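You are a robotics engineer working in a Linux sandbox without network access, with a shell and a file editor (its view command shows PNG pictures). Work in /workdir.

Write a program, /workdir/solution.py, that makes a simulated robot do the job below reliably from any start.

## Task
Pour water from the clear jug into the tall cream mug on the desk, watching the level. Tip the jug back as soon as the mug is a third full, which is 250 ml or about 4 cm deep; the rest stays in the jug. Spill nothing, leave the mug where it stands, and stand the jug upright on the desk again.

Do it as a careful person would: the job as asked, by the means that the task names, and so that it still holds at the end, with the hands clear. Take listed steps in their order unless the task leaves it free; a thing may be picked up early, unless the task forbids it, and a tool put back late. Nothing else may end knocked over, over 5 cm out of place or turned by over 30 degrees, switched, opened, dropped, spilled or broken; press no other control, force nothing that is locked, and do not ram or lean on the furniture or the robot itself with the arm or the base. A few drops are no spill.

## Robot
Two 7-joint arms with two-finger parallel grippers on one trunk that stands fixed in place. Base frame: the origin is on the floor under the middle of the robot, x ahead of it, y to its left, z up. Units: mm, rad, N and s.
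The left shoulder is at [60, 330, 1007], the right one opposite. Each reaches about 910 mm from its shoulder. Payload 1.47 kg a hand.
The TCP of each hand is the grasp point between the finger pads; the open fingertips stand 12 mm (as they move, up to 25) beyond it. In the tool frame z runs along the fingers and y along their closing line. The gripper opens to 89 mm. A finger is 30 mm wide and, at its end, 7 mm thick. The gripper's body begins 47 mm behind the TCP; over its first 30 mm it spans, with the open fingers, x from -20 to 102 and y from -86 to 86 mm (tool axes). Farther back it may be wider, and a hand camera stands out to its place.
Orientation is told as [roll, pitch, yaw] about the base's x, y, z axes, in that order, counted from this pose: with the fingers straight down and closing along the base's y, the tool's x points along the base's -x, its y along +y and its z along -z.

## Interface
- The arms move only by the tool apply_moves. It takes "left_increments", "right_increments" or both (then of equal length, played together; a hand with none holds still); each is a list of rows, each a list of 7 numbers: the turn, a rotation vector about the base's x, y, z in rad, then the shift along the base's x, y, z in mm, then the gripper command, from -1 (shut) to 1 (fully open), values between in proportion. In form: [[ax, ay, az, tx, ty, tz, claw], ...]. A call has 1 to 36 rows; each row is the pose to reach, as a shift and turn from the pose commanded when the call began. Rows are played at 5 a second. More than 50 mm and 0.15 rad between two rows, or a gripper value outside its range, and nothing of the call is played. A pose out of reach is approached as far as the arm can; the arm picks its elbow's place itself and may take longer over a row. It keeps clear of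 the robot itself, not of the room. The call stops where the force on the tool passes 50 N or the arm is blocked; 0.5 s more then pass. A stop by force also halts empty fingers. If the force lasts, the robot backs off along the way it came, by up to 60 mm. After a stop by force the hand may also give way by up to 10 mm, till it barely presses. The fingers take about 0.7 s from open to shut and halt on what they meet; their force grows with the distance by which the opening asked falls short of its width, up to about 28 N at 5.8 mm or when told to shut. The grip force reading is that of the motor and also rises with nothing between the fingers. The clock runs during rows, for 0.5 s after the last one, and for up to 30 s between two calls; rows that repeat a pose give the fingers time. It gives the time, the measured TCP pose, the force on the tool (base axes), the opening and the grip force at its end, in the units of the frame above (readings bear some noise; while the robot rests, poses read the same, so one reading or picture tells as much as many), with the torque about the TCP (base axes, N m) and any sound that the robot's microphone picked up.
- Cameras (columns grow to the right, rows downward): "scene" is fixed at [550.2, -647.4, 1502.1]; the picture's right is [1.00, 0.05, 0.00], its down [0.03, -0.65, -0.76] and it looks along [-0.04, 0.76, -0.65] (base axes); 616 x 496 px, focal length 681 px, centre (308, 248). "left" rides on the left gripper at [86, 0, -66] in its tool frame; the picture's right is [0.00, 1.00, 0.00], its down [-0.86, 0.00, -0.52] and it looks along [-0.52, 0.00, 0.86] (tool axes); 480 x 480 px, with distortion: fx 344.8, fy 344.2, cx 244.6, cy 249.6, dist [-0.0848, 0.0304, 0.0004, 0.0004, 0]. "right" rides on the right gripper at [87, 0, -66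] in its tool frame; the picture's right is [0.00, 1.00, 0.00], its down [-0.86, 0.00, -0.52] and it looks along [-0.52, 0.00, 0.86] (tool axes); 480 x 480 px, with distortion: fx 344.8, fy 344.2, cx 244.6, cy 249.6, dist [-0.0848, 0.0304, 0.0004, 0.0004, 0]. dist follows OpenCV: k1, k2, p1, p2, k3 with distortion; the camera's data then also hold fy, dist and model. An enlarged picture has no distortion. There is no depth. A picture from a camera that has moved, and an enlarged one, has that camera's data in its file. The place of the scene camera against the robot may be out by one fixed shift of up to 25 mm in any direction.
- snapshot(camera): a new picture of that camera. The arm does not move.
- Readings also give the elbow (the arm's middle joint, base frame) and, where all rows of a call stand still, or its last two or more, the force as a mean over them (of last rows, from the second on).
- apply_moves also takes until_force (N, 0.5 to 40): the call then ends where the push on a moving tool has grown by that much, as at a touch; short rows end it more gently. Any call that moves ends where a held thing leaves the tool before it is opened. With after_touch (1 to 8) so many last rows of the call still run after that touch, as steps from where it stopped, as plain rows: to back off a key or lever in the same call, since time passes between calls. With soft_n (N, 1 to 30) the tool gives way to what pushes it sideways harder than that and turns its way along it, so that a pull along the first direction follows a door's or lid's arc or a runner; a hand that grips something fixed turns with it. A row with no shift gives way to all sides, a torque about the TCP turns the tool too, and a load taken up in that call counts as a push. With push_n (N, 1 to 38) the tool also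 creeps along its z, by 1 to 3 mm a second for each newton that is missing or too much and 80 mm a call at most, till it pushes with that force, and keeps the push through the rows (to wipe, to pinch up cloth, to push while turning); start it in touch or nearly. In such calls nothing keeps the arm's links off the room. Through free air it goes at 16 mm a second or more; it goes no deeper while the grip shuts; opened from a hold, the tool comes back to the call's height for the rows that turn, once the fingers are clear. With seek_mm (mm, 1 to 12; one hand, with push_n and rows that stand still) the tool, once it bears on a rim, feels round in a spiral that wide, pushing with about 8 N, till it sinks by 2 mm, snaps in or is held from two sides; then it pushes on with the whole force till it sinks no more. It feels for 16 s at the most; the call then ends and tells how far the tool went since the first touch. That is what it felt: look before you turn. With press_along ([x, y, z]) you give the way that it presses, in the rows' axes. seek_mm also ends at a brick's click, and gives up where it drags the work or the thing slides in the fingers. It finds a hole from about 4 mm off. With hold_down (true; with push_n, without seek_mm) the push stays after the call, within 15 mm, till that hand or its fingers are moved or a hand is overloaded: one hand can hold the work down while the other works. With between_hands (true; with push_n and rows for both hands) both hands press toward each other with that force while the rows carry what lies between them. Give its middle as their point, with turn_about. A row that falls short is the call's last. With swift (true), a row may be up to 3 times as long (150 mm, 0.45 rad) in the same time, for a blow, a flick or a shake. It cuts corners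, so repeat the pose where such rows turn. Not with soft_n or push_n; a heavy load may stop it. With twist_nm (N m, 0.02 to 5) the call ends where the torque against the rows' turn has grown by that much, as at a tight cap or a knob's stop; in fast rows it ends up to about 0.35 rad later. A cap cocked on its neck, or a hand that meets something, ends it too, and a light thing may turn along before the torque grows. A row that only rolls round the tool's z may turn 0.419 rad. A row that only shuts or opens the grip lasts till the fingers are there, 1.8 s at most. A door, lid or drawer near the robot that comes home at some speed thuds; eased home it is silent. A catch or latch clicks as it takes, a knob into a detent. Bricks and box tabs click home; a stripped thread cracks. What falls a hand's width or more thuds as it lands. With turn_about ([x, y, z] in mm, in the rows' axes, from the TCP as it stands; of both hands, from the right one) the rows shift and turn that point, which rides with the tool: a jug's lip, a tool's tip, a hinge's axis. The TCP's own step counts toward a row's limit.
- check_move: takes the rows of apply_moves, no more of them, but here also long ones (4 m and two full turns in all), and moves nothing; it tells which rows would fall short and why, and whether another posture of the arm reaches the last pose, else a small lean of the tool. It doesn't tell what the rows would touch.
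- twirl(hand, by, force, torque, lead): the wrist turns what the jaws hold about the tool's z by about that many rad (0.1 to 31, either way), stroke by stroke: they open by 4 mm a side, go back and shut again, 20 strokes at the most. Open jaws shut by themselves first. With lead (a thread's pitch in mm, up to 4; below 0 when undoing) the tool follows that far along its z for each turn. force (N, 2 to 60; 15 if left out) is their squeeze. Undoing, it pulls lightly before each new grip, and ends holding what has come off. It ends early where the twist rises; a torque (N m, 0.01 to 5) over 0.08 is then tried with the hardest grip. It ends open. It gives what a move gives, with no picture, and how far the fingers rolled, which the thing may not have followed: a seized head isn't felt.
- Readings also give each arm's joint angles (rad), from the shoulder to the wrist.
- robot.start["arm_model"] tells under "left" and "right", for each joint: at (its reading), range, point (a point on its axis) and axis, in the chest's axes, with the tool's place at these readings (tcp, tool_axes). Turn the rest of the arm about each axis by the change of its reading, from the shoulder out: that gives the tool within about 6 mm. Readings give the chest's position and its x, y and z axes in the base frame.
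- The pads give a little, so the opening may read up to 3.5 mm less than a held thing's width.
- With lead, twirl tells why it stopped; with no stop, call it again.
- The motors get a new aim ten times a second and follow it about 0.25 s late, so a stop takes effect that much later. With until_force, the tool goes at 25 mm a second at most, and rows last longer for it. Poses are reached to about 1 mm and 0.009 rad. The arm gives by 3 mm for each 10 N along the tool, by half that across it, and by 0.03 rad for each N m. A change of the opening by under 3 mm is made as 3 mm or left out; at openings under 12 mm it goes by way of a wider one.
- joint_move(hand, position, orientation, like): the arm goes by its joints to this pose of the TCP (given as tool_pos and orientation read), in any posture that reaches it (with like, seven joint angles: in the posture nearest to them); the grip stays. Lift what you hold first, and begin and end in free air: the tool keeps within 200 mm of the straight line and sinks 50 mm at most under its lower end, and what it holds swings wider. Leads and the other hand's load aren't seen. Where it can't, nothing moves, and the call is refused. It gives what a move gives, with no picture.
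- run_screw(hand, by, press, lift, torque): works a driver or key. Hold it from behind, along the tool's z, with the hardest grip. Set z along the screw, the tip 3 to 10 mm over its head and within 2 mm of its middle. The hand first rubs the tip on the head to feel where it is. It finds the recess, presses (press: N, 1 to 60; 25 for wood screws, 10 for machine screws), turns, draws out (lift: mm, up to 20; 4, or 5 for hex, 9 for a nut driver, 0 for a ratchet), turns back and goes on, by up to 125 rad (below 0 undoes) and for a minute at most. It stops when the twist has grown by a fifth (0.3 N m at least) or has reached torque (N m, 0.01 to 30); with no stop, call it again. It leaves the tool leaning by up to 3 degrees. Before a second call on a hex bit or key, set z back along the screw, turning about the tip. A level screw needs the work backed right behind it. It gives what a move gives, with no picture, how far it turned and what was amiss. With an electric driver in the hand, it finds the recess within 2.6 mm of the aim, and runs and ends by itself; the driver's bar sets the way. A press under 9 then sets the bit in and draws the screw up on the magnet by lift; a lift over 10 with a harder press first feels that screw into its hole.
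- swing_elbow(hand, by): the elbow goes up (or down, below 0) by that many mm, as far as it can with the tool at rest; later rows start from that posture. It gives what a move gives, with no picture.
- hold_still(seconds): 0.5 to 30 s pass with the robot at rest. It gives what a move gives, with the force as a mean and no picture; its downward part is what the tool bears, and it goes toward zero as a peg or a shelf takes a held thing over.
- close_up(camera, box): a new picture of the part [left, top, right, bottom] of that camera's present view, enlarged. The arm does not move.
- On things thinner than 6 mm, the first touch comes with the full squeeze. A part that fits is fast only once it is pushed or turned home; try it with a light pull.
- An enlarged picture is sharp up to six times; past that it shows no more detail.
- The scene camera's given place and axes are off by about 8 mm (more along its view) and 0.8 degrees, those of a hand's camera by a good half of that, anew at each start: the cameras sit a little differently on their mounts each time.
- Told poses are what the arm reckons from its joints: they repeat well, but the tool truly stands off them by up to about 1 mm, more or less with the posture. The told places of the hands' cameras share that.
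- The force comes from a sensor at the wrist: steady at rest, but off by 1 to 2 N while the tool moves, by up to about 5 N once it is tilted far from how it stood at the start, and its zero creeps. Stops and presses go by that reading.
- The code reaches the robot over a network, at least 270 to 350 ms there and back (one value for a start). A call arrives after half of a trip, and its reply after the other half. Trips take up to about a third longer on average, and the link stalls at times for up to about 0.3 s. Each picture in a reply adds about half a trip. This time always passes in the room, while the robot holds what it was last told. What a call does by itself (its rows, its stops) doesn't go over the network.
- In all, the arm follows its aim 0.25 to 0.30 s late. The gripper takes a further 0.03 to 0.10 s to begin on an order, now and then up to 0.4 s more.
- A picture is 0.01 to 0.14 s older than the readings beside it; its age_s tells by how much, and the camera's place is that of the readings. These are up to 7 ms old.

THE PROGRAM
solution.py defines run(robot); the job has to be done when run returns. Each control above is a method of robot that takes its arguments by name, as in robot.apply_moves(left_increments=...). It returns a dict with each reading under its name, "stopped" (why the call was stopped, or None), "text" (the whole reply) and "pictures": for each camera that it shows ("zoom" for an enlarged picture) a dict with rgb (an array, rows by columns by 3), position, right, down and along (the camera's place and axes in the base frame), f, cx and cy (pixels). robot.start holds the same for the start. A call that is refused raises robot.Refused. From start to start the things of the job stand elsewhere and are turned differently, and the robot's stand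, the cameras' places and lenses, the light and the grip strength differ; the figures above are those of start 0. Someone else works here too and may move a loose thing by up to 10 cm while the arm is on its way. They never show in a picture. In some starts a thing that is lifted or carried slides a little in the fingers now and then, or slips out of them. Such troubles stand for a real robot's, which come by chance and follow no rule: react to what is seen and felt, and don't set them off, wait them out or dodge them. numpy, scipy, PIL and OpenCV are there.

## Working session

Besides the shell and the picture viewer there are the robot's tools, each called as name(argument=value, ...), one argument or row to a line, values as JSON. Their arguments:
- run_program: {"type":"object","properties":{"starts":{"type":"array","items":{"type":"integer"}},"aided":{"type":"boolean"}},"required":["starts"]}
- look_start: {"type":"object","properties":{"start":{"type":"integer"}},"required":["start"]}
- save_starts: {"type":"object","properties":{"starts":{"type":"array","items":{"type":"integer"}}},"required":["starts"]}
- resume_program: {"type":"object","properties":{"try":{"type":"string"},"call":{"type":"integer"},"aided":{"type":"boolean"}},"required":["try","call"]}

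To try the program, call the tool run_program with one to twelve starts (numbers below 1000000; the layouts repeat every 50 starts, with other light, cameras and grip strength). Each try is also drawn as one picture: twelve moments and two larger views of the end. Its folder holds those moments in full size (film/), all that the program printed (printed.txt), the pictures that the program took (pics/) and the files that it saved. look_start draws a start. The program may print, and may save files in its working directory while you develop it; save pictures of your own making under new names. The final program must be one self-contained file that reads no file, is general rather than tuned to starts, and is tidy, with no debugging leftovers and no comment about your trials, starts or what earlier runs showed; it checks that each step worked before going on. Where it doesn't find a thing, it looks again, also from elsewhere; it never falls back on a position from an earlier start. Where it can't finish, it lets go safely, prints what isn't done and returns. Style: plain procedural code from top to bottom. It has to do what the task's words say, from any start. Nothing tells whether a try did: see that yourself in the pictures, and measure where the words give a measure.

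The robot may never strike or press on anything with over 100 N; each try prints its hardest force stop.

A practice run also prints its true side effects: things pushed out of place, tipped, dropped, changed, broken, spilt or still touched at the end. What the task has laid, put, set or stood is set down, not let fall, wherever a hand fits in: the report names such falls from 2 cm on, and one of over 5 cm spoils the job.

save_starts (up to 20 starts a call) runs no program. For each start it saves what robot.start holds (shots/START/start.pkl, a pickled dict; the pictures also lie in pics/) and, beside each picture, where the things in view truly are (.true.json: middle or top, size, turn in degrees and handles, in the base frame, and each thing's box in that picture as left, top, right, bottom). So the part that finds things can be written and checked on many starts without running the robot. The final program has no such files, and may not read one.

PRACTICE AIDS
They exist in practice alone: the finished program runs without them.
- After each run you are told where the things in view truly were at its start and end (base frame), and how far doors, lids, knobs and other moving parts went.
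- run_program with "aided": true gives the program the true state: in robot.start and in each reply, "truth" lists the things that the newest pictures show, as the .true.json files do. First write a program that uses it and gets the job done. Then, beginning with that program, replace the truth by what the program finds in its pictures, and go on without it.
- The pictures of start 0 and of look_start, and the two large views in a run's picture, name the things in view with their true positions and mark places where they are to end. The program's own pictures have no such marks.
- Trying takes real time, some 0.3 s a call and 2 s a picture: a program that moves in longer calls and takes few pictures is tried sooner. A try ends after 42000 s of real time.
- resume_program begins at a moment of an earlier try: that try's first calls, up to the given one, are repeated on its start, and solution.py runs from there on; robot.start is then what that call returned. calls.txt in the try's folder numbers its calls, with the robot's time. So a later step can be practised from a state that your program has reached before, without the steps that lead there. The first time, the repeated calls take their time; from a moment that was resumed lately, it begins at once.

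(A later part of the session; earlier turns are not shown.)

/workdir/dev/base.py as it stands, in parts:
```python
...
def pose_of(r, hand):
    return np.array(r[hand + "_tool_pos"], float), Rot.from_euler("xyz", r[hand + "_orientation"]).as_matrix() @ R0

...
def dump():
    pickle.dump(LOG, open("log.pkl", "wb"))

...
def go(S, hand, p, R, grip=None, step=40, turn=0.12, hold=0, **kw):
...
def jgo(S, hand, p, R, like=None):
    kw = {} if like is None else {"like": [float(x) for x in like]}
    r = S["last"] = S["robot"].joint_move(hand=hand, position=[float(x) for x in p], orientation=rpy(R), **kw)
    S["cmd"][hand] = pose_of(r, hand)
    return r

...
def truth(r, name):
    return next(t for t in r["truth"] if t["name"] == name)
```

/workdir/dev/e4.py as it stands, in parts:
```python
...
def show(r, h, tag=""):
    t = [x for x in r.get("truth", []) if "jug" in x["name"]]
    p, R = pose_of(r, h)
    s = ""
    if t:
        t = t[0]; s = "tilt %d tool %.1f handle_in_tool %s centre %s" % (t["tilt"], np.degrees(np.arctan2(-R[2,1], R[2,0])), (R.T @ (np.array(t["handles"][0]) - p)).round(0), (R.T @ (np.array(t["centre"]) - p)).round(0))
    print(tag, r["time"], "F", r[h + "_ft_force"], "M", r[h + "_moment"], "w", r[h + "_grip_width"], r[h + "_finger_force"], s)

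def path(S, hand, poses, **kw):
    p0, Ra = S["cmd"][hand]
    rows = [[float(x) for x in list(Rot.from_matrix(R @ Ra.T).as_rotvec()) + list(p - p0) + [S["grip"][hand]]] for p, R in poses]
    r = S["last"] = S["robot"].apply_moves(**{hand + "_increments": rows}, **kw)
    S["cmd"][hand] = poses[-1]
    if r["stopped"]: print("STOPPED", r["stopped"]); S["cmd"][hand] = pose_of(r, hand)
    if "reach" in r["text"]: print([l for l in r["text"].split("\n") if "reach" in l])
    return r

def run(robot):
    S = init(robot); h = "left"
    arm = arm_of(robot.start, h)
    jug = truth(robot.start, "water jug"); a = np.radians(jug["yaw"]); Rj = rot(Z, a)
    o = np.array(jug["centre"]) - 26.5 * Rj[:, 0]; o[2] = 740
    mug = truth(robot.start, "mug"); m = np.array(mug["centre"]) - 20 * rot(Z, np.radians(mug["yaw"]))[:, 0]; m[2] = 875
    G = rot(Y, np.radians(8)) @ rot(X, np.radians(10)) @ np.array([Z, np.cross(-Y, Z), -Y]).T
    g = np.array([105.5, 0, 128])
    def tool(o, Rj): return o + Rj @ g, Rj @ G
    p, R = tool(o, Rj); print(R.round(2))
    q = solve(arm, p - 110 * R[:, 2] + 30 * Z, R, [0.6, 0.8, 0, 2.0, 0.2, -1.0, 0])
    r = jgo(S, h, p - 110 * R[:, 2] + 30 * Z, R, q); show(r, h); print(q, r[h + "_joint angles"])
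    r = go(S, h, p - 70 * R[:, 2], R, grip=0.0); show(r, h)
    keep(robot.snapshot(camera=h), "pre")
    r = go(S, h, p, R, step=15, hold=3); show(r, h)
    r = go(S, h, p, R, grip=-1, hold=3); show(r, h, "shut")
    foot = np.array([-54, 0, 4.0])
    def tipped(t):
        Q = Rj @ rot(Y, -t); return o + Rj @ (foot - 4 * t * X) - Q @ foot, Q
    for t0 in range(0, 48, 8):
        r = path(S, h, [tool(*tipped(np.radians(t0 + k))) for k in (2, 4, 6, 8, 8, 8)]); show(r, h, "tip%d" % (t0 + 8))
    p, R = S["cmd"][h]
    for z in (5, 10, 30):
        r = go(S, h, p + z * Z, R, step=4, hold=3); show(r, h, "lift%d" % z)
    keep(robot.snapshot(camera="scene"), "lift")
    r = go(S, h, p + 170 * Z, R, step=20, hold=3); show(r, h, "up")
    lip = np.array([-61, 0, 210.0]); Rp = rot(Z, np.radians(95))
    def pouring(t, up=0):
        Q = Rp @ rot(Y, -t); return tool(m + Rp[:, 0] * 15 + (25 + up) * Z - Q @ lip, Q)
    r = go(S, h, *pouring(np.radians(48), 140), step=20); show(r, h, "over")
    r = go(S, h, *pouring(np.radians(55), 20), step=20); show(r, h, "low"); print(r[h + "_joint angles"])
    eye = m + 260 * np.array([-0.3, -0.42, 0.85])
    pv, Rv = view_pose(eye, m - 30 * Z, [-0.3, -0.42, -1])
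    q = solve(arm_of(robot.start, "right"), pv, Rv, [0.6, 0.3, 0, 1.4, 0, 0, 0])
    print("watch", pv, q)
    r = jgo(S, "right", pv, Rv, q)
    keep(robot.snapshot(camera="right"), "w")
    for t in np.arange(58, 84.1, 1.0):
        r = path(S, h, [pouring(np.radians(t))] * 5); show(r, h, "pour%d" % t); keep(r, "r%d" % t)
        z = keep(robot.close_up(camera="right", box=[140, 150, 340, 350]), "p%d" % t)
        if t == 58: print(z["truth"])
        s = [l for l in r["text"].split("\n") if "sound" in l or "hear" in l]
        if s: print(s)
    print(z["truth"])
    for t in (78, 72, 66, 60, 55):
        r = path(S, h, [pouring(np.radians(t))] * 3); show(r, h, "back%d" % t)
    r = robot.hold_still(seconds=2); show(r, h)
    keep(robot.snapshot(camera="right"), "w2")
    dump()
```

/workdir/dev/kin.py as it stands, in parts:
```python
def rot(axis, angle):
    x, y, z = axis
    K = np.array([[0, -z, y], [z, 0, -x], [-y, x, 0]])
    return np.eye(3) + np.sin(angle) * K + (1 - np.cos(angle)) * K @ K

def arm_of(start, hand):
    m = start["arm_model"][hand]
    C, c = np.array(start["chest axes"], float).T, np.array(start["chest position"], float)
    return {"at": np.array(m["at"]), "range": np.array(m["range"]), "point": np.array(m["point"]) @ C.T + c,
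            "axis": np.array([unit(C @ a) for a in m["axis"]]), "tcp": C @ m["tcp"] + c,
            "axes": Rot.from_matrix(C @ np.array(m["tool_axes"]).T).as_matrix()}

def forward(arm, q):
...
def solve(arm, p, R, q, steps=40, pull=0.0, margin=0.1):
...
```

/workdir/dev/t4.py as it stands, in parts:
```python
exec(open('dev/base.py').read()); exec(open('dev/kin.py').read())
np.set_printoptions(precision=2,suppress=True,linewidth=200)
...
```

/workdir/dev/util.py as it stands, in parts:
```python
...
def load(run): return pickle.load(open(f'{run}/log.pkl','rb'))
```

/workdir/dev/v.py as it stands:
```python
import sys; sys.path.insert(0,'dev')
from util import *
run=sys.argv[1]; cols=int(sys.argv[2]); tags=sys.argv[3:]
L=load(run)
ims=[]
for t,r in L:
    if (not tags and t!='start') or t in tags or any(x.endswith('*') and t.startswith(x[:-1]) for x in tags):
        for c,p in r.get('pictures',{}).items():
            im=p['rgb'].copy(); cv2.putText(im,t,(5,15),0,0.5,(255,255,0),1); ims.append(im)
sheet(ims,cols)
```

```bash
cd /workdir; cut -c1-190 runs/007_start6/printed.txt | head -42
```

```text
[[ 0.17  0.03  0.99]
 [ 0.14 -0.99  0.01]
 [ 0.98  0.14 -0.17]]
 4.5 F [-0.2, -0.3, 0.3] M [0.07, 0.04, 0.09] w 88.9 0.0 tilt 0 tool -8.1 handle_in_tool [-23.  -4. 115.] centre [-62.  71. 121.]
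[ 0.85923392  0.71052459  0.05956888  2.15330363  0.97000008 -1.26490402
 -0.11379828] [0.443, 0.81, 0.529, 2.11, 0.843, -1.48, -0.328]
 5.8 F [-0.2, 0.0, 0.4] M [0.04, 0.05, 0.04] w 44.4 0.0 tilt 0 tool -8.1 handle_in_tool [ 6. -1. 69.] centre [-33.  75.  75.]
 8.9 F [-0.2, -0.2, 0.5] M [0.04, 0.07, 0.07] w 44.4 0.1 tilt 0 tool -8.1 handle_in_tool [ 6. -1. -1.] centre [-33.  75.   5.]
shut 10.9 F [-0.2, 2.6, 0.2] M [-0.3, 0.02, 0.06] w 16.1 28.4 tilt 0 tool -8.8 handle_in_tool [ 6.  1. -1.] centre [-34.  76.   5.]
tip8 13.0 F [0.6, 0.4, -1.2] M [-0.34, -0.09, 0.17] w 16.1 28.2 tilt 8 tool -0.8 handle_in_tool [ 6.  1. -0.] centre [-35.  76.   6.]
tip16 15.1 F [-0.2, -0.7, -1.2] M [-0.33, 0.0, 0.1] w 16.1 28.0 tilt 17 tool 7.2 handle_in_tool [ 7.  1. -0.] centre [-35.  76.   7.]
tip24 17.2 F [0.5, -2.8, -4.2] M [-0.36, -0.02, 0.09] w 15.7 27.8 tilt 25 tool 15.7 handle_in_tool [ 6.  1. -1.] centre [-35.  75.   6.]
tip32 19.2 F [0.0, -1.8, -8.2] M [0.08, -0.01, 0.05] w 15.7 27.9 tilt 34 tool 24.1 handle_in_tool [ 7.  0. -1.] centre [-35.  75.   7.]
tip40 21.3 F [-0.2, 0.0, -13.1] M [0.49, 0.04, 0.04] w 15.7 28.0 tilt 43 tool 33.4 handle_in_tool [ 7.  1. -1.] centre [-36.  74.   7.]
['left hand out of reach, approached as far as the arm can: row 2 (row 2: the arm is stretched; short by 8.0 mm and 0.035 rad)']
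tip48 22.6 F [0.2, -0.1, -12.8] M [0.43, 0.07, 0.1] w 15.7 27.7 tilt 45 tool 35.4 handle_in_tool [ 7.  0. -1.] centre [-35.  74.   6.]
lift5 24.5 F [-0.2, 0.0, -13.2] M [0.44, 0.02, 0.05] w 15.7 27.5 tilt 45 tool 35.2 handle_in_tool [ 6. -0. -0.] centre [-36.  73.   7.]
lift10 26.7 F [-0.4, -0.1, -13.1] M [0.45, 0.03, 0.05] w 15.7 27.8 tilt 45 tool 34.7 handle_in_tool [ 7.  0. -0.] centre [-36.  74.   7.]
lift30 30.0 F [-0.6, -0.1, -13.3] M [0.43, 0.03, 0.04] w 15.7 27.5 tilt 45 tool 34.7 handle_in_tool [ 6.  0. -0.] centre [-36.  74.   7.]
up 32.0 F [0.0, 0.0, -12.7] M [0.51, 0.09, 0.06] w 15.7 27.8 tilt 43 tool 34.4 handle_in_tool [ 4. -1.  1.] centre [-36.  75.   8.]
over 39.1 F [-0.2, -0.1, -12.9] M [0.46, 0.07, 0.04] w 15.7 28.9 tilt 43 tool 34.6 handle_in_tool [4. 2. 1.] centre [-36.  76.   8.]
low 40.9 F [-1.0, -2.5, 13.3] M [-0.17, 0.22, 0.12] w 15.7 27.9 tilt 50 tool 40.0 handle_in_tool [ 6.  2. -2.] centre [-35.  75.   2.]
[0.105, 0.85, -0.23, 1.857, 0.15, -1.0, -0.592]
watch [722.65606303 117.21699942 988.34834003] [ 0.03284007  0.8495969   0.74993328  1.4636048   0.05062467  0.05262354
 -0.69055901]
pour58 46.5 F [-0.1, -3.6, 25.4] M [-0.27, 0.24, 0.07] w 16.1 28.1 tilt 52 tool 42.7 handle_in_tool [ 7.  1. -3.] centre [-34.  76.  -1.]
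[{'name': 'water jug', 'centre': [781.0, 374.0, 864.0], 'size': [175.0, 119.0, 210.0], 'yaw': 94.0, 'tilt': 52, 'foot_top_z': [730.0, 999.0], 'handles': [[780.0, 401.0, 945.0]]}, {'name': 'm
pour59 48.9 F [1.3, -3.9, 21.5] M [-0.31, -0.11, 0.05] w 16.1 27.9 tilt 52 tool 43.4 handle_in_tool [ 7.  1. -3.] centre [-34.  76.  -1.]
pour60 51.3 F [1.0, -4.5, 18.8] M [-0.37, -0.08, 0.05] w 16.1 27.9 tilt 53 tool 44.3 handle_in_tool [ 8.  1. -3.] centre [-33.  76.  -0.]
pour61 53.8 F [1.6, -4.9, 15.5] M [-0.41, -0.18, 0.04] w 16.1 27.9 tilt 54 tool 45.3 handle_in_tool [ 7.  1. -3.] centre [-33.  76.  -1.]
pour62 56.2 F [1.8, -5.2, 13.2] M [-0.46, -0.24, 0.03] w 16.1 28.1 tilt 54 tool 46.1 handle_in_tool [ 7.  0. -3.] centre [-33.  76.  -0.]
pour63 58.6 F [1.0, -5.8, 10.7] M [-0.56, -0.13, 0.04] w 16.1 28.1 tilt 55 tool 47.0 handle_in_tool [ 7.  1. -4.] centre [-32.  76.   1.]
pour64 61.0 F [1.8, -5.8, 6.8] M [-0.56, -0.33, 0.02] w 16.1 27.7 tilt 56 tool 48.0 handle_in_tool [ 7.  0. -4.] centre [-32.  76.   1.]
pour65 63.4 F [1.4, -5.7, 4.1] M [-0.61, -0.29, 0.0] w 16.4 28.1 tilt 56 tool 49.0 handle_in_tool [ 7.  0. -3.] centre [-31.  77.   2.]
pour66 65.8 F [1.1, -4.4, 1.2] M [-0.35, -0.14, 0.02] w 16.4 27.7 tilt 58 tool 50.7 handle_in_tool [ 7.  1. -3.] centre [-31.  77.   2.]
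pour67 68.2 F [0.4, -3.0, -2.3] M [-0.09, -0.02, 0.08] w 15.7 28.1 tilt 62 tool 52.4 handle_in_tool [ 8.  1. -3.] centre [-35.  75.   4.]
pour68 70.6 F [1.0, -2.7, -4.9] M [-0.14, -0.11, 0.04] w 15.7 27.6 tilt 62 tool 52.9 handle_in_tool [ 7.  1. -4.] centre [-34.  75.   4.]
pour69 73.0 F [-0.7, -0.8, -11.0] M [-0.02, 0.02, 0.06] w 15.7 27.2 tilt 64 tool 54.5 handle_in_tool [ 8.  1. -4.] centre [-34.  76.   3.]
pour70 75.7 F [-0.4, 0.2, -12.9] M [-0.04, -0.01, 0.01] w 15.7 27.6 tilt 66 tool 56.5 handle_in_tool [ 7.  1. -3.] centre [-34.  75.   3.]
pour71 78.9 F [-0.5, -0.2, -12.8] M [-0.05, -0.01, 0.05] w 15.7 27.9 tilt 67 tool 57.4 handle_in_tool [ 7.  1. -4.] centre [-34.  75.   4.]
pour72 81.3 F [-0.3, 0.1, -13.1] M [-0.07, -0.05, 0.0] w 15.7 28.1 tilt 68 tool 58.3 handle_in_tool [ 8.  1. -4.] centre [-34.  75.   3.]
pour73 83.7 F [-0.3, -0.2, -13.2] M [-0.07, -0.06, 0.07] w 15.7 27.7 tilt 69 tool 59.4 handle_in_tool [ 7.  1. -4.] centre [-34.  75.   4.]
```

View /workdir/runs/007_start6/film.png

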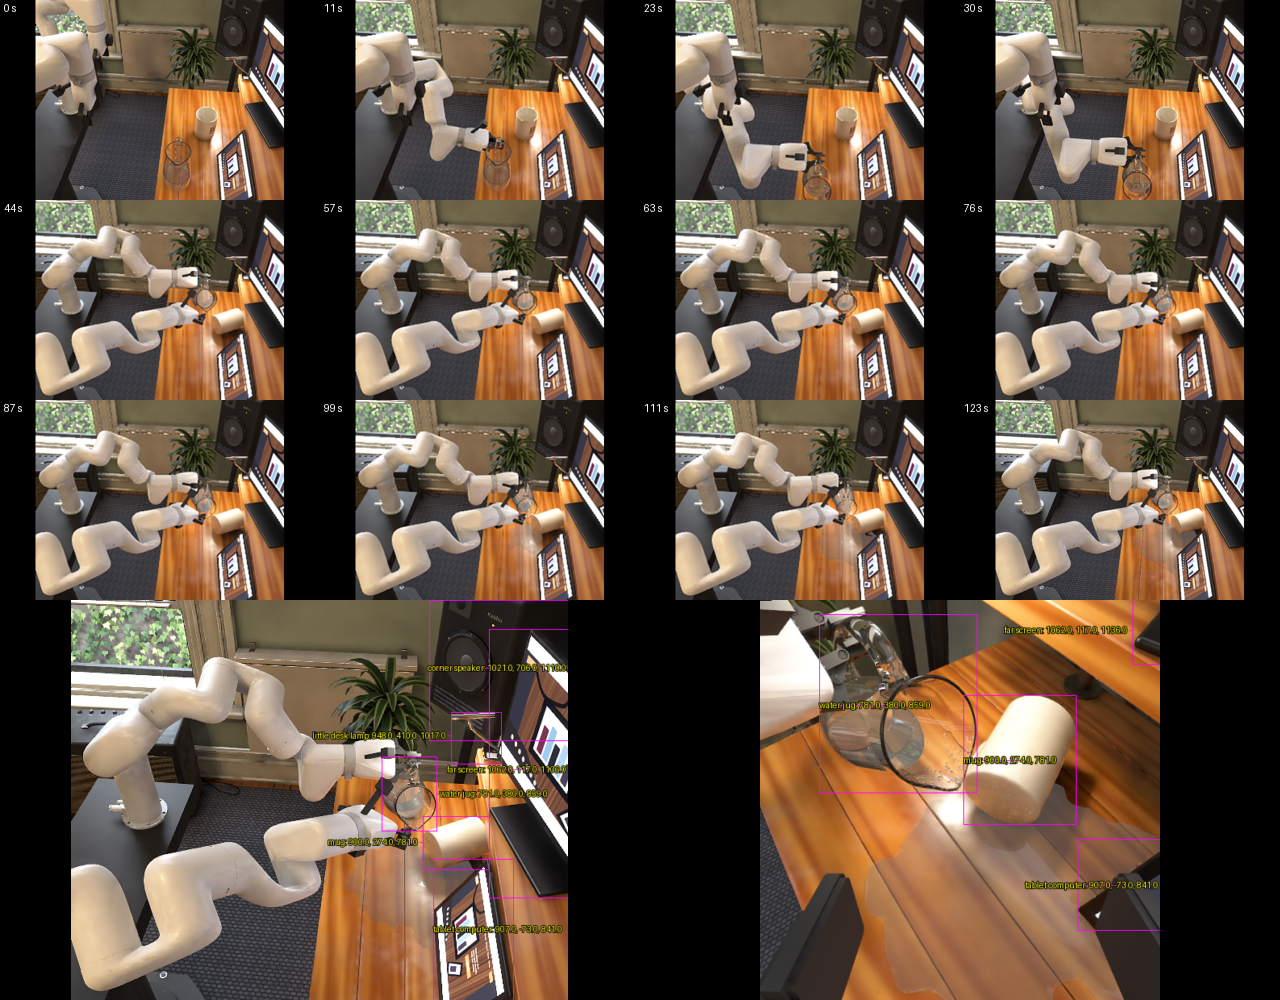

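```bash
cd /workdir; cut -c1-120 runs/007_start6/printed.txt | sed -n '43,52p'; python3 - <<'E'
import re
s=open('dev/base.py').read()
s=s.replace('''        if r["stopped"]:
            print("stopped", r["stopped"]); S["cmd"][hand] = pose_of(r, hand); return r''','''        if r["stopped"] or "out of reach" in r["text"]:
            print("stopped", r["stopped"], [l for l in r["text"].split("\\n") if "reach" in l], r[hand + "_joint angles"]); dump(); raise SystemExit''')
open('dev/base.py','w').write(s)
s=open('dev/e4.py').read()
s=s.replace('''    if "reach" in r["text"]: print([l for l in r["text"].split("\\n") if "reach" in l])''','''    if "reach" in r["text"]: print([l for l in r["text"].split("\\n") if "reach" in l], r[hand + "_joint angles"]); dump(); raise SystemExit''')
s=s.replace('h = "left"','h = "right"; sg = -1; w = "left"')
s=s.replace('rot(X, np.radians(10)) @ np.array([Z, np.cross(-Y, Z), -Y]).T','rot(X, np.radians(10 * sg)) @ np.array([Z, np.cross(-Y * sg, Z), -Y * sg]).T')
s=s.replace('[0.6, 0.8, 0, 2.0, 0.2, -1.0, 0]','[0.1, 0.6, 0, 2.2, 0.0, -1.3, 0]')
s=s.replace('np.radians(95)','np.radians(-85)')
s=s.replace('-0.3, -0.42','-0.3, 0.42').replace('m + 260','m + 300')
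s=s.replace('arm_of(robot.start, "right")','arm_of(robot.start, w)').replace('jgo(S, "right"','jgo(S, w').replace('camera="right"','camera=w')
s=s.replace('np.arange(58, 84.1, 1.0)','list(range(58, 68, 3)) + list(range(68, 85))').replace('if t == 58: print(z["truth"])','pass').replace('print(z["truth"])','print(truth(z, "mug"))')
s=s.replace('''    r = go(S, h, p - 70 * R[:, 2], R, grip=0.0)''','''    p0, Ra = S["cmd"][h]
    c = robot.check_move(right_increments=[[0, 0, 0, 100, 0, 0, 1], [0, 0, 0, 700, 0, 0, 1], [0,0,0,0,0,0,1]]); print(c)
    c = robot.check_move(right_increments=[[0, 0, 0, 100, 0, 0, 1]]); print(c)
    r = go(S, h, p - 70 * R[:, 2], R, grip=0.0)''')
s=s.replace('''"w", r[h + "_grip_width"], r[h + "_finger_force"], s)''','''"w", r[h + "_grip_width"], s[:60], np.round(r[h + "_joint angles"], 1)[3:6])''')
open('dev/e4.py','w').write(s)
E
cat dev/base.py dev/kin.py dev/e4.py > solution.py
```

```text
pour74 86.2 F [-0.3, 0.0, -13.2] M [-0.11, -0.05, 0.03] w 15.7 28.0 tilt 70 tool 60.5 handle_in_tool [ 8.  1. -4.] centr
pour75 88.6 F [-0.2, -0.1, -13.0] M [-0.13, -0.02, 0.04] w 15.7 27.9 tilt 71 tool 61.3 handle_in_tool [ 8.  1. -4.] cent
pour76 91.0 F [-0.3, -0.2, -13.0] M [-0.15, -0.05, 0.04] w 15.7 27.9 tilt 72 tool 62.4 handle_in_tool [ 7.  1. -4.] cent
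pour77 93.5 F [-0.1, -0.3, -12.6] M [-0.18, 0.01, 0.08] w 15.7 28.3 tilt 73 tool 63.4 handle_in_tool [ 8.  1. -4.] centr
pour78 95.9 F [-0.4, 0.0, -12.6] M [-0.17, -0.03, 0.04] w 15.7 27.8 tilt 74 tool 64.1 handle_in_tool [ 8.  1. -4.] centr
pour79 98.3 F [-0.5, 0.0, -12.7] M [-0.21, -0.05, 0.02] w 15.7 28.7 tilt 72 tool 65.3 handle_in_tool [ 3.  1. -3.] centr
pour80 100.7 F [-0.6, 0.0, -12.7] M [-0.21, -0.05, 0.0] w 15.7 27.9 tilt 73 tool 66.4 handle_in_tool [ 4.  0. -3.] centr
pour81 103.1 F [-0.3, -0.1, -12.3] M [-0.24, 0.01, 0.03] w 15.7 28.0 tilt 74 tool 67.2 handle_in_tool [ 4.  0. -3.] cent
pour82 105.5 F [-0.3, 0.1, -12.2] M [-0.24, 0.01, 0.01] w 15.7 27.9 tilt 75 tool 68.3 handle_in_tool [ 3. -0. -3.] centr
pour83 108.0 F [-0.4, 0.1, -12.4] M [-0.24, -0.06, 0.01] w 15.7 28.1 tilt 76 tool 69.3 handle_in_tool [ 3.  1. -4.] cent
```

run_program(
  starts=[16],
  aided=true,
)

```text
start 16: the program ran to its end; ended at 7 s after 4 calls; force stops 1, the hardest at 78 N; side effects: water jug tipped; picture: runs/008_start16/film.png
truly, at the start (base frame, mm): water jug middle [643.0, -228.0, 845.0], turned -78.0 degrees; mug middle [627.0, 12.0, 808.0], turned 171.0 degrees
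truly, at the end (base frame, mm): water jug middle [642.0, -286.0, 817.0], turned 157.0 degrees; mug middle [627.0, 12.0, 808.0], turned 171.0 degrees; mouse mat middle [684.0, -475.0, 741.0], turned -4.0 degrees; interface lead middle [908.0, -253.0, 745.0]; audio interface phantom switch middle [956.0, -285.0, 780.0], turned to -0.0 degrees (shut 0.0, open 50.0); tablet computer middle [857.0, -23.0, 841.0], turned -89.0 degrees; audio interface gain knob middle [961.0, -240.0, 782.0], turned to 0.0 degrees (shut 0.0, open 270.0); audio interface monitor knob middle [961.0, -360.0, 782.0], turned to 135.0 degrees (shut 0.0, open 270.0); toy elephant middle [1004.0, -334.0, 847.0], turned -70.0 degrees
truly, parts that move: audio interface gain knob turns from 0 (shut) to 270 (open) degrees: 0 at the start, 0 to 0 on the way, 0 at the end; audio interface phantom switch turns from 0 (shut) to 50 (open) degrees: -0 at the start, -0 to -0 on the way, -0 at the end; audio interface monitor knob turns from 0 (shut) to 270 (open) degrees: 135 at the start, 135 to 135 on the way, 135 at the end
.0, 'shut_open': [0.0, 50.0]}, {'name': 'audio interface monitor knob', 'centre': [961.0, -360.0, 782.0], 'handles': [[958.0, -360.0, 782.0]], 'moves': 'turns', 'axis': [1.0, 0.0, 0.0], 'pivot': [970.0, -360.0, 782.0], 'now': 135.0, 'shut_open': [0.0, 270.0]}, {'name': 'toy elephant', 'centre': [1004.0, -334.0, 847.0], 'size': [96.0, 62.0, 74.0], 'yaw': -70.0, 'tilt': 0, 'foot_top_z': [810.0, 884.0]}], 'pictures': {}}
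{'stopped': None, 'text': 'every row is in reach', 'every row is in reach': '', 'truth': [{'name': 'water jug', 'centre': [646.0, -241.0, 847.0], 'size': [175.0, 119.0, 210.0], 'yaw': -92.0, 'tilt': 6, 'foot_top_z': [732.0, 962.0], 'handles': [[643.0, -324.0, 868.0]]}, {'name': 'mug', 'centre': [627.0, 12.0, 808.0], 'size': [141.0, 101.0, 135.0], 'yaw': 171.0, 'tilt': 0, 'foot_top_z': [740.0, 875.0], 'handles': [[564.0, 22.0, 817.0]]}, {'name': 'mouse mat', 'centre': [684.0, -475.0, 741.0], 'size': [230.0, 170.0, 3.0], 'yaw': -4.0, 'tilt': 0, 'foot_top_z': [740.0, 743.0]}, {'name': 'computer mouse', 'centre': [724.0, -490.0, 765.0], 'size': [74.0, 120.0, 44.0], 'yaw': -150.0, 'tilt': 0, 'foot_top_z': [743.0, 787.0]}, {'name': 'tablet computer', 'centre': [857.0, -23.0, 841.0], 'size': [310.0, 111.0, 201.0], 'yaw': -89.0, 'tilt': 0, 'foot_top_z': [740.0, 941.0]}, {'name': 'interface lead', 'centre': [908.0, -253.0, 745.0], 'corners': [[903.0, -134.0, 745.0], [886.0, -365.0, 743.0], [924.0, -403.0, 744.0], [1003.0, -177.0, 761.0]], 'top_z': 770.0}, {'name': 'audio interface gain knob', 'centre': [961.0, -240.0, 782.0], 'handles': [[958.0, -240.0, 782.0]], 'moves': 'turns', 'axis': [1.0, 0.0, 0.0], 'pivot': [970.0, -240.0, 782.0], 'now': 0.0, 'shut_open': [0.0, 270.0]}, {'name': 'audio interface phantom switch', 'centre': [956.0, -285.0, 780.0], 'handles': [[952.0, -285.0, 778.0]], 'moves': 'turns', 'axis': [0.0, 1.0, 0.0], 'pivot': [968.0, -285.0, 785.0], 'now': -0.0, 'shut_open': [0.0, 50.0]}, {'name': 'audio interface monitor knob', 'centre': [961.0, -360.0, 782.0], 'handles': [[958.0, -360.0, 782.0]], 'moves': 'turns', 'axis': [1.0, 0.0, 0.0], 'pivot': [970.0, -360.0, 782.0], 'now': 135.0, 'shut_open': [0.0, 270.0]}, {'name': 'toy elephant', 'centre': [1004.0, -334.0, 847.0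], 'size': [96.0, 62.0, 74.0], 'yaw': -70.0, 'tilt': 0, 'foot_top_z': [810.0, 884.0]}], 'pictures': {}}
stopped stopped in row 8 (right hand): the held thing left the tool; the commanded pose is now the measured one [] [-0.607, 0.539, 0.483, 2.567, -0.447, -0.986, -0.487]
```

```bash
cd /workdir; cut -c1-420 runs/008_start16/printed.txt | head -8; cat runs/008_start16/calls.txt
```

```text
[[ 0.2   0.21  0.96]
 [-0.1  -0.97  0.23]
 [ 0.98 -0.14 -0.17]]
 3.3 F [-2.1, 6.7, 9.3] M [-0.86, -0.09, -0.52] w 89.6 tilt 5 tool -54.6 handle_in_tool [-106.   35.   27.] centre  [ 2.5 -0.3 -0.4]
[-0.12214751  0.54588476 -0.11213506  2.65954351 -0.4572135  -1.47814822
  0.16715518] [-0.356, 0.225, 0.438, 2.492, -0.346, -0.436, -0.881]
{'stopped': None, 'text': 'right hand would fall short: row 2, 3 (row 2: the arm is stretched; short by 371.0 mm and 0.0 rad; another posture of the arm reaches the last pose)', 'right hand would fall short': 'row 2, 3 (row 2: the arm is stretched; short by 371.0 mm and 0.0 rad; another posture of the arm reaches the last pose)', 'truth': [{'name': 'water jug', 'centre': [646.0, -240.0, 847.0], 'size': [175.0, 119.0,
{'stopped': None, 'text': 'every row is in reach', 'every row is in reach': '', 'truth': [{'name': 'water jug', 'centre': [646.0, -241.0, 847.0], 'size': [175.0, 119.0, 210.0], 'yaw': -92.0, 'tilt': 6, 'foot_top_z': [732.0, 962.0], 'handles': [[643.0, -324.0, 868.0]]}, {'name': 'mug', 'centre': [627.0, 12.0, 808.0], 'size': [141.0, 101.0, 135.0], 'yaw': 171.0, 'tilt': 0, 'foot_top_z': [740.0, 875.0], 'handles': [[564
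1 3.3 s joint_move
2 3.6 s check_move
3 4.0 s check_move
4 6.4 s apply_moves
```

View /workdir/runs/008_start16/film.png

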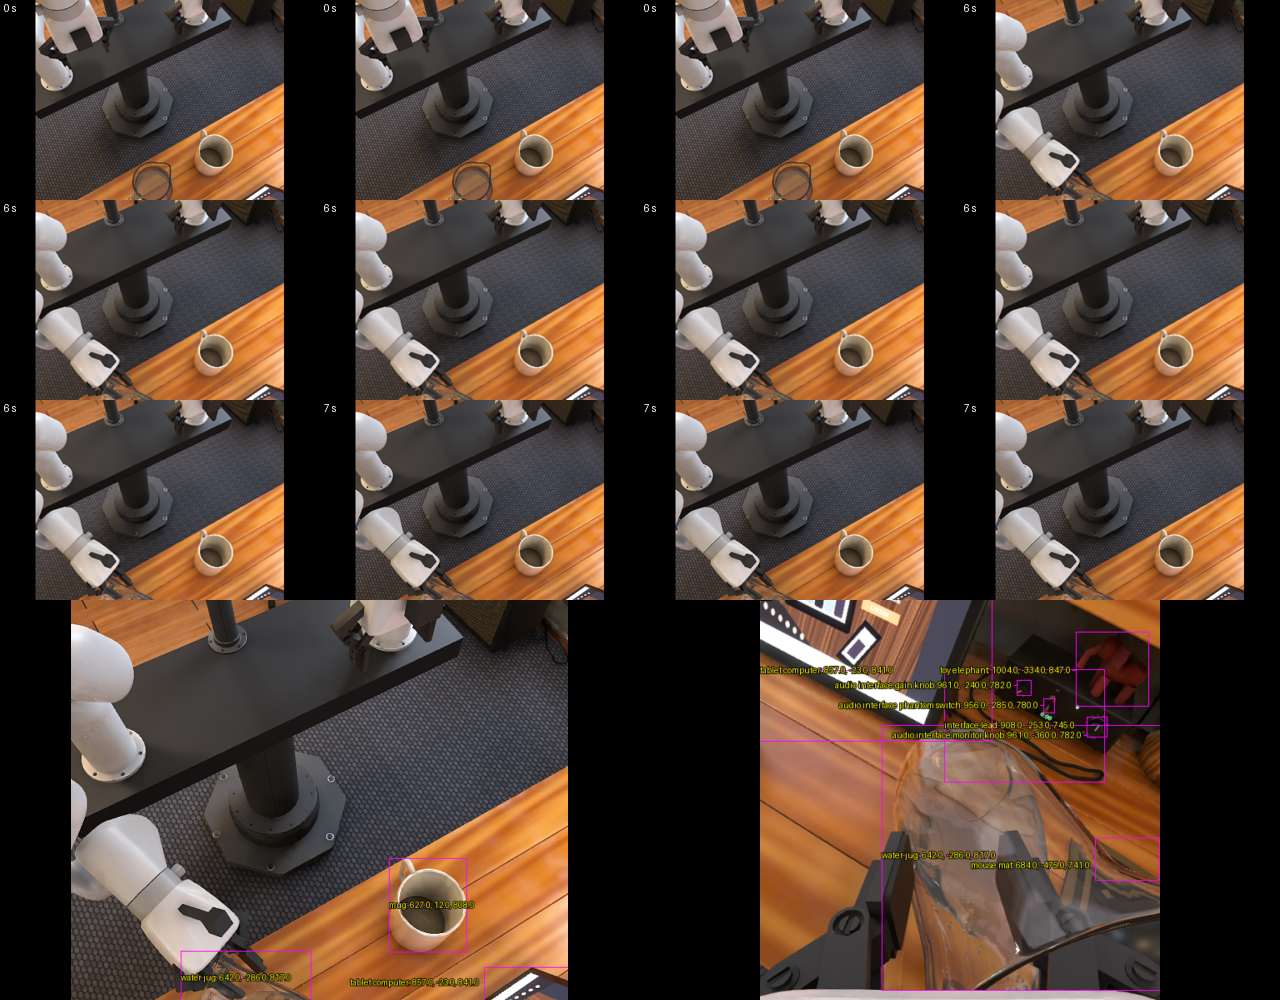

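```bash
cd /workdir; python3 - <<'E'
s=open('dev/e4.py').read()
a=s.index('    q = solve(arm, p - 110'); b=s.index('    r = go(S, h, p - 70')
s=s[:a]+'''    for hand, q in ((h, [0, -0.25, 0, 2.2, 0, -0.65, 0]), (w, [0, -0.3, 0, 1.8, 0, 1.0, 0])):
        hp, hR, _, _ = forward(arm_of(robot.start, hand), q); print(hp, hR[:, 2])
        r = jgo(S, hand, hp, hR, q); print(r[hand + "_joint angles"])
    r = go(S, h, p - 70 * R[:, 2] + 120 * Z, R, grip=0.0); show(r, h)
'''+s[b:]
s=s.replace('''    q = solve(arm_of(robot.start, w), pv, Rv, [0.6, 0.3, 0, 1.4, 0, 0, 0])
    print("watch", pv, q)
    r = jgo(S, w, pv, Rv, q)''','''    r = go(S, w, pv, Rv); print(r[w + "_joint angles"])''')
s=s.replace('[0, -0.25, 0, 2.2, 0, -0.65, 0]','[0, -0.45, 0, 2.3, 0, -0.2, 0]')
open('dev/e4.py','w').write(s)
exec(open('dev/base.py').read()); exec(open('dev/kin.py').read())
np.set_printoptions(precision=2,suppress=True)
d=pickle.load(open('shots/16/start.pkl','rb')); arm=arm_of(d,'right')
for pitch,x,z in ((10,520,1120),(10,550,1120),(5,520,1150),(90,400,1150),(60,450,1150),(45,500,1150)):
    b=np.radians(pitch); dd=np.array([np.cos(b),0,-np.sin(b)]); xx=np.array([np.sin(b),0,np.cos(b)])
    q=solve(arm,np.array([x,-330,z],float),np.array([xx,np.cross(dd,xx),dd]).T,[0,-0.3,0,2.2,0,0,0]); print(pitch,x,z,q,forward(arm,q)[2][3:5].round(0).tolist())
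E
```

```text
10 520 1120 [-0.   -0.45  0.    2.87  0.   -0.67  0.  ] [[-21.0, -330.0, 1294.0], [264.0, -330.0, 1088.0]]
10 550 1120 [-0.   -0.33  0.    2.78  0.   -0.7   0.  ] [[15.0, -330.0, 1301.0], [294.0, -330.0, 1088.0]]
5 520 1150 [-0.   -0.46  0.    2.85  0.   -0.73  0.  ] [[-23.0, -330.0, 1293.0], [267.0, -330.0, 1095.0]]
90 400 1150 [ 0.   -0.42  0.    1.92  0.    1.64  0.  ] [[-12.0, -330.0, 1296.0], [324.0, -330.0, 1397.0]]
60 450 1150 [ 0.   -0.69  0.    2.31  0.    0.99  0.  ] [[-85.0, -330.0, 1267.0], [261.0, -330.0, 1326.0]]
45 500 1150 [ 0.   -0.66  0.    2.46  0.    0.56  0.  ] [[-79.0, -330.0, 1270.0], [272.0, -330.0, 1271.0]]
```

```bash
cd /workdir; python3 - <<'E'
s=open('dev/e4.py').read()
s=s.replace('''    for hand, q in ((h, [0, -0.45, 0, 2.3, 0, -0.2, 0]), (w, [0, -0.3, 0, 1.8, 0, 1.0, 0])):''','''    for hand, q in ((h, [0, -0.15, 0, 1.65, 0, 1.45, 0]), (w, [0, -0.15, 0, 1.65, 0, 1.45, 0]), (h, [0, -0.17, 0, 2.55, 0, -0.65, 0])):''')
open('dev/e4.py','w').write(s)
E
cat dev/base.py dev/kin.py dev/e4.py > solution.py
```

```text
(no output)
```

run_program(
  starts=[16],
  aided=true,
)

```text
start 16: the program ran to its end; ended at 110 s after 72 calls; force stops 0; side effects: water jug tipped; picture: runs/009_start16/film.png
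truly, at the start (base frame, mm): water jug middle [643.0, -228.0, 845.0], turned -78.0 degrees; mug middle [627.0, 12.0, 808.0], turned 171.0 degrees
truly, at the end (base frame, mm): water jug middle [658.0, -146.0, 911.0], turned -78.0 degrees; mug middle [627.0, 23.0, 808.0], turned 167.0 degrees; tablet computer middle [857.0, -23.0, 841.0], turned -89.0 degrees; interface lead middle [908.0, -253.0, 745.0]; audio interface phantom switch middle [956.0, -285.0, 780.0], turned to -0.0 degrees (shut 0.0, open 50.0); mouse mat middle [684.0, -475.0, 741.0], turned -4.0 degrees; computer mouse middle [724.0, -490.0, 765.0], turned -150.0 degrees; toy elephant middle [1004.0, -334.0, 847.0], turned -70.0 degrees; audio interface monitor knob middle [961.0, -360.0, 782.0], turned to 135.0 degrees (shut 0.0, open 270.0); far screen power button middle [1061.0, -54.0, 1002.0], slid to -0.0 (shut 0.0, open 2.0); near screen middle [1017.0, -385.0, 1136.0], turned -103.0 degrees; audio interface middle [1035.0, -300.0, 775.0], turned -90.0 degrees
truly, parts that move: audio interface phantom switch turns from 0 (shut) to 50 (open) degrees: -0 at the start, -0 to -0 on the way, -0 at the end; audio interface monitor knob turns from 0 (shut) to 270 (open) degrees: 135 at the start, 135 to 135 on the way, 135 at the end; audio interface gain knob turns from 0 (shut) to 270 (open) degrees: 0 at the start, 0 to 0 on the way, 0 at the end; far screen power button slides from 0 (shut) to 2 (open) mm: -0 at the start, -0 to -0 on the way, -0 at the end
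ilt 75 tool -66.3 handle_in_tool [4. 1. 0.] centre [-38. -7 [ 2.   0.7 -1.4]
pour75 77.4 F [-1.1, 5.1, -12.9] M [0.23, -0.14, -0.76] w 15.6 tilt 76 tool -67.4 handle_in_tool [ 4.  1. -0.] centre [-37. [ 2.   0.7 -1.4]
pour76 79.7 F [-1.0, 5.1, -12.6] M [0.24, -0.12, -0.77] w 15.6 tilt 77 tool -68.2 handle_in_tool [3. 2. 0.] centre [-38. -7 [ 2.   0.7 -1.4]
pour77 82.1 F [-1.2, 5.1, -12.4] M [0.26, -0.14, -0.78] w 15.6 tilt 78 tool -69.3 handle_in_tool [ 4.  1. -0.] centre [-37. [ 2.   0.7 -1.4]
pour78 84.4 F [-1.1, 5.1, -12.0] M [0.27, -0.13, -0.77] w 15.6 tilt 79 tool -70.2 handle_in_tool [4. 2. 0.] centre [-38. -7 [ 2.   0.7 -1.4]
pour79 86.8 F [-1.0, 5.0, -12.0] M [0.27, -0.15, -0.75] w 15.6 tilt 80 tool -71.3 handle_in_tool [4. 1. 1.] centre [-38. -7 [ 2.   0.7 -1.4]
pour80 89.2 F [-1.2, 5.2, -11.6] M [0.29, -0.13, -0.78] w 15.6 tilt 81 tool -72.5 handle_in_tool [ 4.  2. -0.] centre [-37. [ 2.   0.7 -1.4]
pour81 91.5 F [-1.0, 4.9, -11.5] M [0.3, -0.15, -0.74] w 15.6 tilt 82 tool -73.3 handle_in_tool [ 4.  2. -0.] centre [-37. [ 2.   0.7 -1.4]
pour82 93.9 F [-1.1, 5.2, -11.2] M [0.3, -0.12, -0.79] w 15.6 tilt 83 tool -74.5 handle_in_tool [4. 2. 0.] centre [-37. -7 [ 2.   0.7 -1.4]
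pour83 96.2 F [-1.0, 5.2, -11.0] M [0.31, -0.14, -0.78] w 15.6 tilt 84 tool -75.1 handle_in_tool [4. 1. 0.] centre [-36. -7 [ 1.9  0.7 -1.4]
pour84 98.6 F [-1.0, 5.2, -10.7] M [0.32, -0.12, -0.79] w 15.6 tilt 85 tool -76.3 handle_in_tool [4. 1. 1.] centre [-37. -7 [ 1.9  0.7 -1.4]
{'name': 'mug', 'centre': [627.0, 23.0, 808.0], 'size': [141.0, 101.0, 135.0], 'yaw': 167.0, 'tilt': 0, 'foot_top_z': [740.0, 875.0], 'handles': [[565.0, 38.0, 817.0]]}
back78 100.5 F [-1.0, 5.2, -10.6] M [0.23, -0.13, -0.78] w 15.6 tilt 79 tool -70.5 handle_in_tool [4. 1. 0.] centre [-37. -7 [ 2.   0.6 -1.4]
back72 102.1 F [-1.1, 5.1, -10.2] M [0.1, -0.1, -0.77] w 15.6 tilt 73 tool -64.6 handle_in_tool [4. 2. 1.] centre [-38. -7 [ 2.   0.6 -1.4]
back66 103.5 F [-1.1, 4.9, -10.4] M [0.0, -0.12, -0.74] w 15.6 tilt 68 tool -59.0 handle_in_tool [ 4.  2. -0.] centre [-37. [ 2.1  0.6 -1.4]
back60 105.0 F [-1.3, 5.0, -10.4] M [-0.13, -0.15, -0.77] w 15.6 tilt 62 tool -52.9 handle_in_tool [ 4.  2. -0.] centre [-38. [ 2.1  0.5 -1.4]
back55 106.5 F [-1.0, 5.1, -10.3] M [-0.21, -0.14, -0.77] w 15.6 tilt 56 tool -47.6 handle_in_tool [ 4.  2. -0.] centre [-37. [ 2.1  0.5 -1.4]
 109.3 F [-1.0, 5.0, -10.4] M [-0.22, -0.14, -0.76] w 15.6 tilt 56 tool -47.6 handle_in_tool [ 4.  2. -0.] centre [-37. [ 2.1  0.5 -1.4]
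```

```bash
cd /workdir; sed -e 's/handle_in_tool//' -e 's/centre.\{0,14\}\[/[/' runs/009_start16/printed.txt | cut -c1-150 | sed -n '4,38p'; python3 dev/v.py runs/009_start16 4 w p68 p75 p76 p78 p80 p82 p84; python3 -c "
import sys; sys.path.insert(0,'dev')
from util import *
for t,r in load('runs/009_start16'):
    if 'truth' in r: print(t,[x['centre'][1] for x in r['truth'] if x['name']=='mug'],end='; ')
"
```

```text
[ 525.83507876 -330.06171561 1178.31948121] [ 1.90421031e-01 -6.37142489e-05 -9.81702514e-01]
[0.07, -0.152, -0.063, 1.649, -0.012, 1.45, 0.01]
[ 525.87174589  329.90358525 1178.26350551] [ 1.90330106e-01 -6.48082614e-05 -9.81720147e-01]
[0.035, -0.15, -0.033, 1.651, -0.002, 1.449, 0.007]
[ 610.19877535 -330.02651689 1146.33431228] [ 9.87353577e-01  5.51802540e-05 -1.58533629e-01]
[1.086, -0.291, -0.899, 2.527, 0.372, -0.698, -0.487]
 12.6 F [-1.5, 5.5, 0.4] M [-0.17, 0.03, -0.86] w 43.9 tilt 0 tool 8.1  [-111.   18.   90.] [ 2.7 -0.3 -1. ]
 14.0 F [-1.6, 5.3, 0.6] M [-0.16, 0.02, -0.82] w 43.9 tilt 0 tool 8.1  [ 6.  1. 69.] [ 2.6 -0.4 -1.2]
 17.0 F [-1.8, 5.2, 0.5] M [-0.16, -0.01, -0.82] w 43.9 tilt 0 tool 8.2  [ 6.  0. -0.] [ 2.3 -0.3 -1.1]
shut 19.1 F [-2.0, 7.7, 1.3] M [0.21, 0.1, -0.82] w 16.0 tilt 0 tool 8.9  [ 5.  2. -0.] [ 2.3 -0.3 -1.1]
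tip8 21.1 F [-2.4, 7.4, -4.1] M [0.24, 0.11, -0.77] w 16.0 tilt 8 tool 0.7  [ 4.  2. -0.] [ 2.4 -0.2 -1.2]
tip16 23.2 F [-1.9, 6.9, -3.3] M [0.24, 0.09, -0.77] w 15.6 tilt 16 tool -7.4  [ 5.  2. -1.] [ 2.4 -0.1 -1.2]
tip24 25.3 F [-1.9, 6.9, -5.1] M [0.05, 0.01, -0.82] w 15.6 tilt 25 tool -16.0  [ 5.  3. -0.] [ 2.4  0.  -1.3]
tip32 27.4 F [-1.8, 6.8, -8.9] M [-0.2, -0.05, -0.79] w 15.6 tilt 33 tool -24.4  [4. 2. 1.] [ 2.4  0.1 -1.3]
tip40 29.4 F [-1.4, 5.1, -13.0] M [-0.56, -0.11, -0.79] w 15.6 tilt 43 tool -33.1  [5. 2. 0.] [ 2.4  0.2 -1.4]
tip48 31.5 F [-1.8, 2.4, -9.1] M [-0.02, -0.06, -0.69] w 15.6 tilt 49 tool -40.3  [ 4.  2. -0.] [ 2.3  0.3 -1.4]
lift5 33.4 F [-1.5, 5.2, -13.3] M [-0.37, -0.16, -0.8] w 15.6 tilt 50 tool -40.8  [ 4.  2. -0.] [ 2.3  0.3 -1.4]
lift10 35.2 F [-1.5, 5.1, -13.2] M [-0.38, -0.15, -0.8] w 15.6 tilt 50 tool -40.8  [ 4.  2. -0.] [ 2.3  0.4 -1.4]
lift30 37.7 F [-1.4, 5.2, -13.2] M [-0.37, -0.14, -0.81] w 15.6 tilt 50 tool -40.8  [4. 1. 0.] [ 2.3  0.4 -1.3]
up 41.8 F [-1.4, 5.1, -13.2] M [-0.38, -0.16, -0.79] w 15.6 tilt 50 tool -40.9  [ 4.  2. -0.] [ 2.3  0.7 -0.9]
over 43.1 F [-1.1, 5.4, -13.1] M [-0.37, -0.12, -0.75] w 15.6 tilt 50 tool -40.7  [4. 3. 0.] [ 2.1  0.8 -1. ]
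low 45.1 F [-1.3, 4.9, -13.7] M [-0.22, -0.18, -0.73] w 15.6 tilt 56 tool -47.4  [ 4.  2. -0.] [ 2.1  0.6 -1.3]
[2.908, -0.707, -2.236, 2.145, 0.583, -1.309, -1.553]
[0.658, -0.133, -0.382, 2.311, 1.492, 0.536, -1.911]
pour58 51.3 F [-1.2, 5.0, -13.4] M [-0.14, -0.12, -0.76] w 15.6 tilt 60 tool -50.6  [4. 2. 0.] [ 2.1  0.6 -1.3]
pour61 53.7 F [-1.1, 5.0, -13.6] M [-0.07, -0.15, -0.75] w 15.6 tilt 62 tool -53.4  [ 4.  2. -0.] [ 2.1  0.6 -1.3]
pour64 56.0 F [-1.2, 5.0, -13.7] M [-0.01, -0.15, -0.75] w 15.6 tilt 65 tool -56.3  [ 3.  2. -0.] [ 2.1  0.6 -1.3]
pour67 58.4 F [-1.2, 5.1, -13.8] M [0.07, -0.16, -0.77] w 15.6 tilt 68 tool -59.4  [4. 2. 0.] [ 2.1  0.6 -1.3]
pour68 60.8 F [-1.2, 5.1, -13.6] M [0.08, -0.14, -0.77] w 15.6 tilt 69 tool -60.4  [4. 2. 1.] [ 2.1  0.6 -1.3]
pour69 63.2 F [-1.2, 4.9, -13.8] M [0.11, -0.15, -0.74] w 15.6 tilt 70 tool -61.4  [4. 2. 0.] [ 2.1  0.6 -1.3]
pour70 65.6 F [-1.1, 5.0, -13.7] M [0.13, -0.14, -0.75] w 15.6 tilt 71 tool -62.5  [4. 2. 0.] [ 2.1  0.6 -1.4]
pour71 68.0 F [-1.1, 5.0, -13.7] M [0.16, -0.13, -0.76] w 15.6 tilt 72 tool -63.4  [4. 2. 1.] [ 2.1  0.7 -1.4]
pour72 70.3 F [-1.0, 5.0, -13.6] M [0.17, -0.16, -0.76] w 15.6 tilt 73 tool -64.5  [4. 1. 0.] [ 2.   0.7 -1.4]
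pour73 72.6 F [-1.1, 5.1, -13.3] M [0.19, -0.13, -0.77] w 15.6 tilt 74 tool -65.5  [4. 2. 0.] [ 2.   0.7 -1.4]
pour74 75.0 F [-1.1, 5.1, -13.2] M [0.21, -0.14, -0.77] w 15.6 tilt 75 tool -66.3  [4. 1. 0.] [ 2.   0.7 -1.4]
start [12.0]; pre [12.0]; lift [23.0]; w [23.0]; r58 [23.0]; p58 [23.0]; r61 [23.0]; p61 [23.0]; r64 [23.0]; p64 [23.0]; r67 [23.0]; p67 [23.0]; r68 [23.0]; p68 [23.0]; r69 [23.0]; p69 [23.0]; r70 [23.0]; p70 [23.0]; r71 [23.0]; p71 [23.0]; r72 [23.0]; p72 [23.0]; r73 [23.0]; p73 [23.0]; r74 [23.0]; p74 [23.0]; r75 [23.0]; p75 [23.0]; r76 [23.0]; p76 [23.0]; r77 [23.0]; p77 [23.0]; r78 [23.0]; p78 [23.0]; r79 [23.0]; p79 [23.0]; r80 [23.0]; p80 [23.0]; r81 [23.0]; p81 [23.0]; r82 [23.0]; p82 [23.0]; r83 [23.0]; p83 [23.0]; r84 [23.0]; p84 [23.0]; w2 [23.0]; 
```

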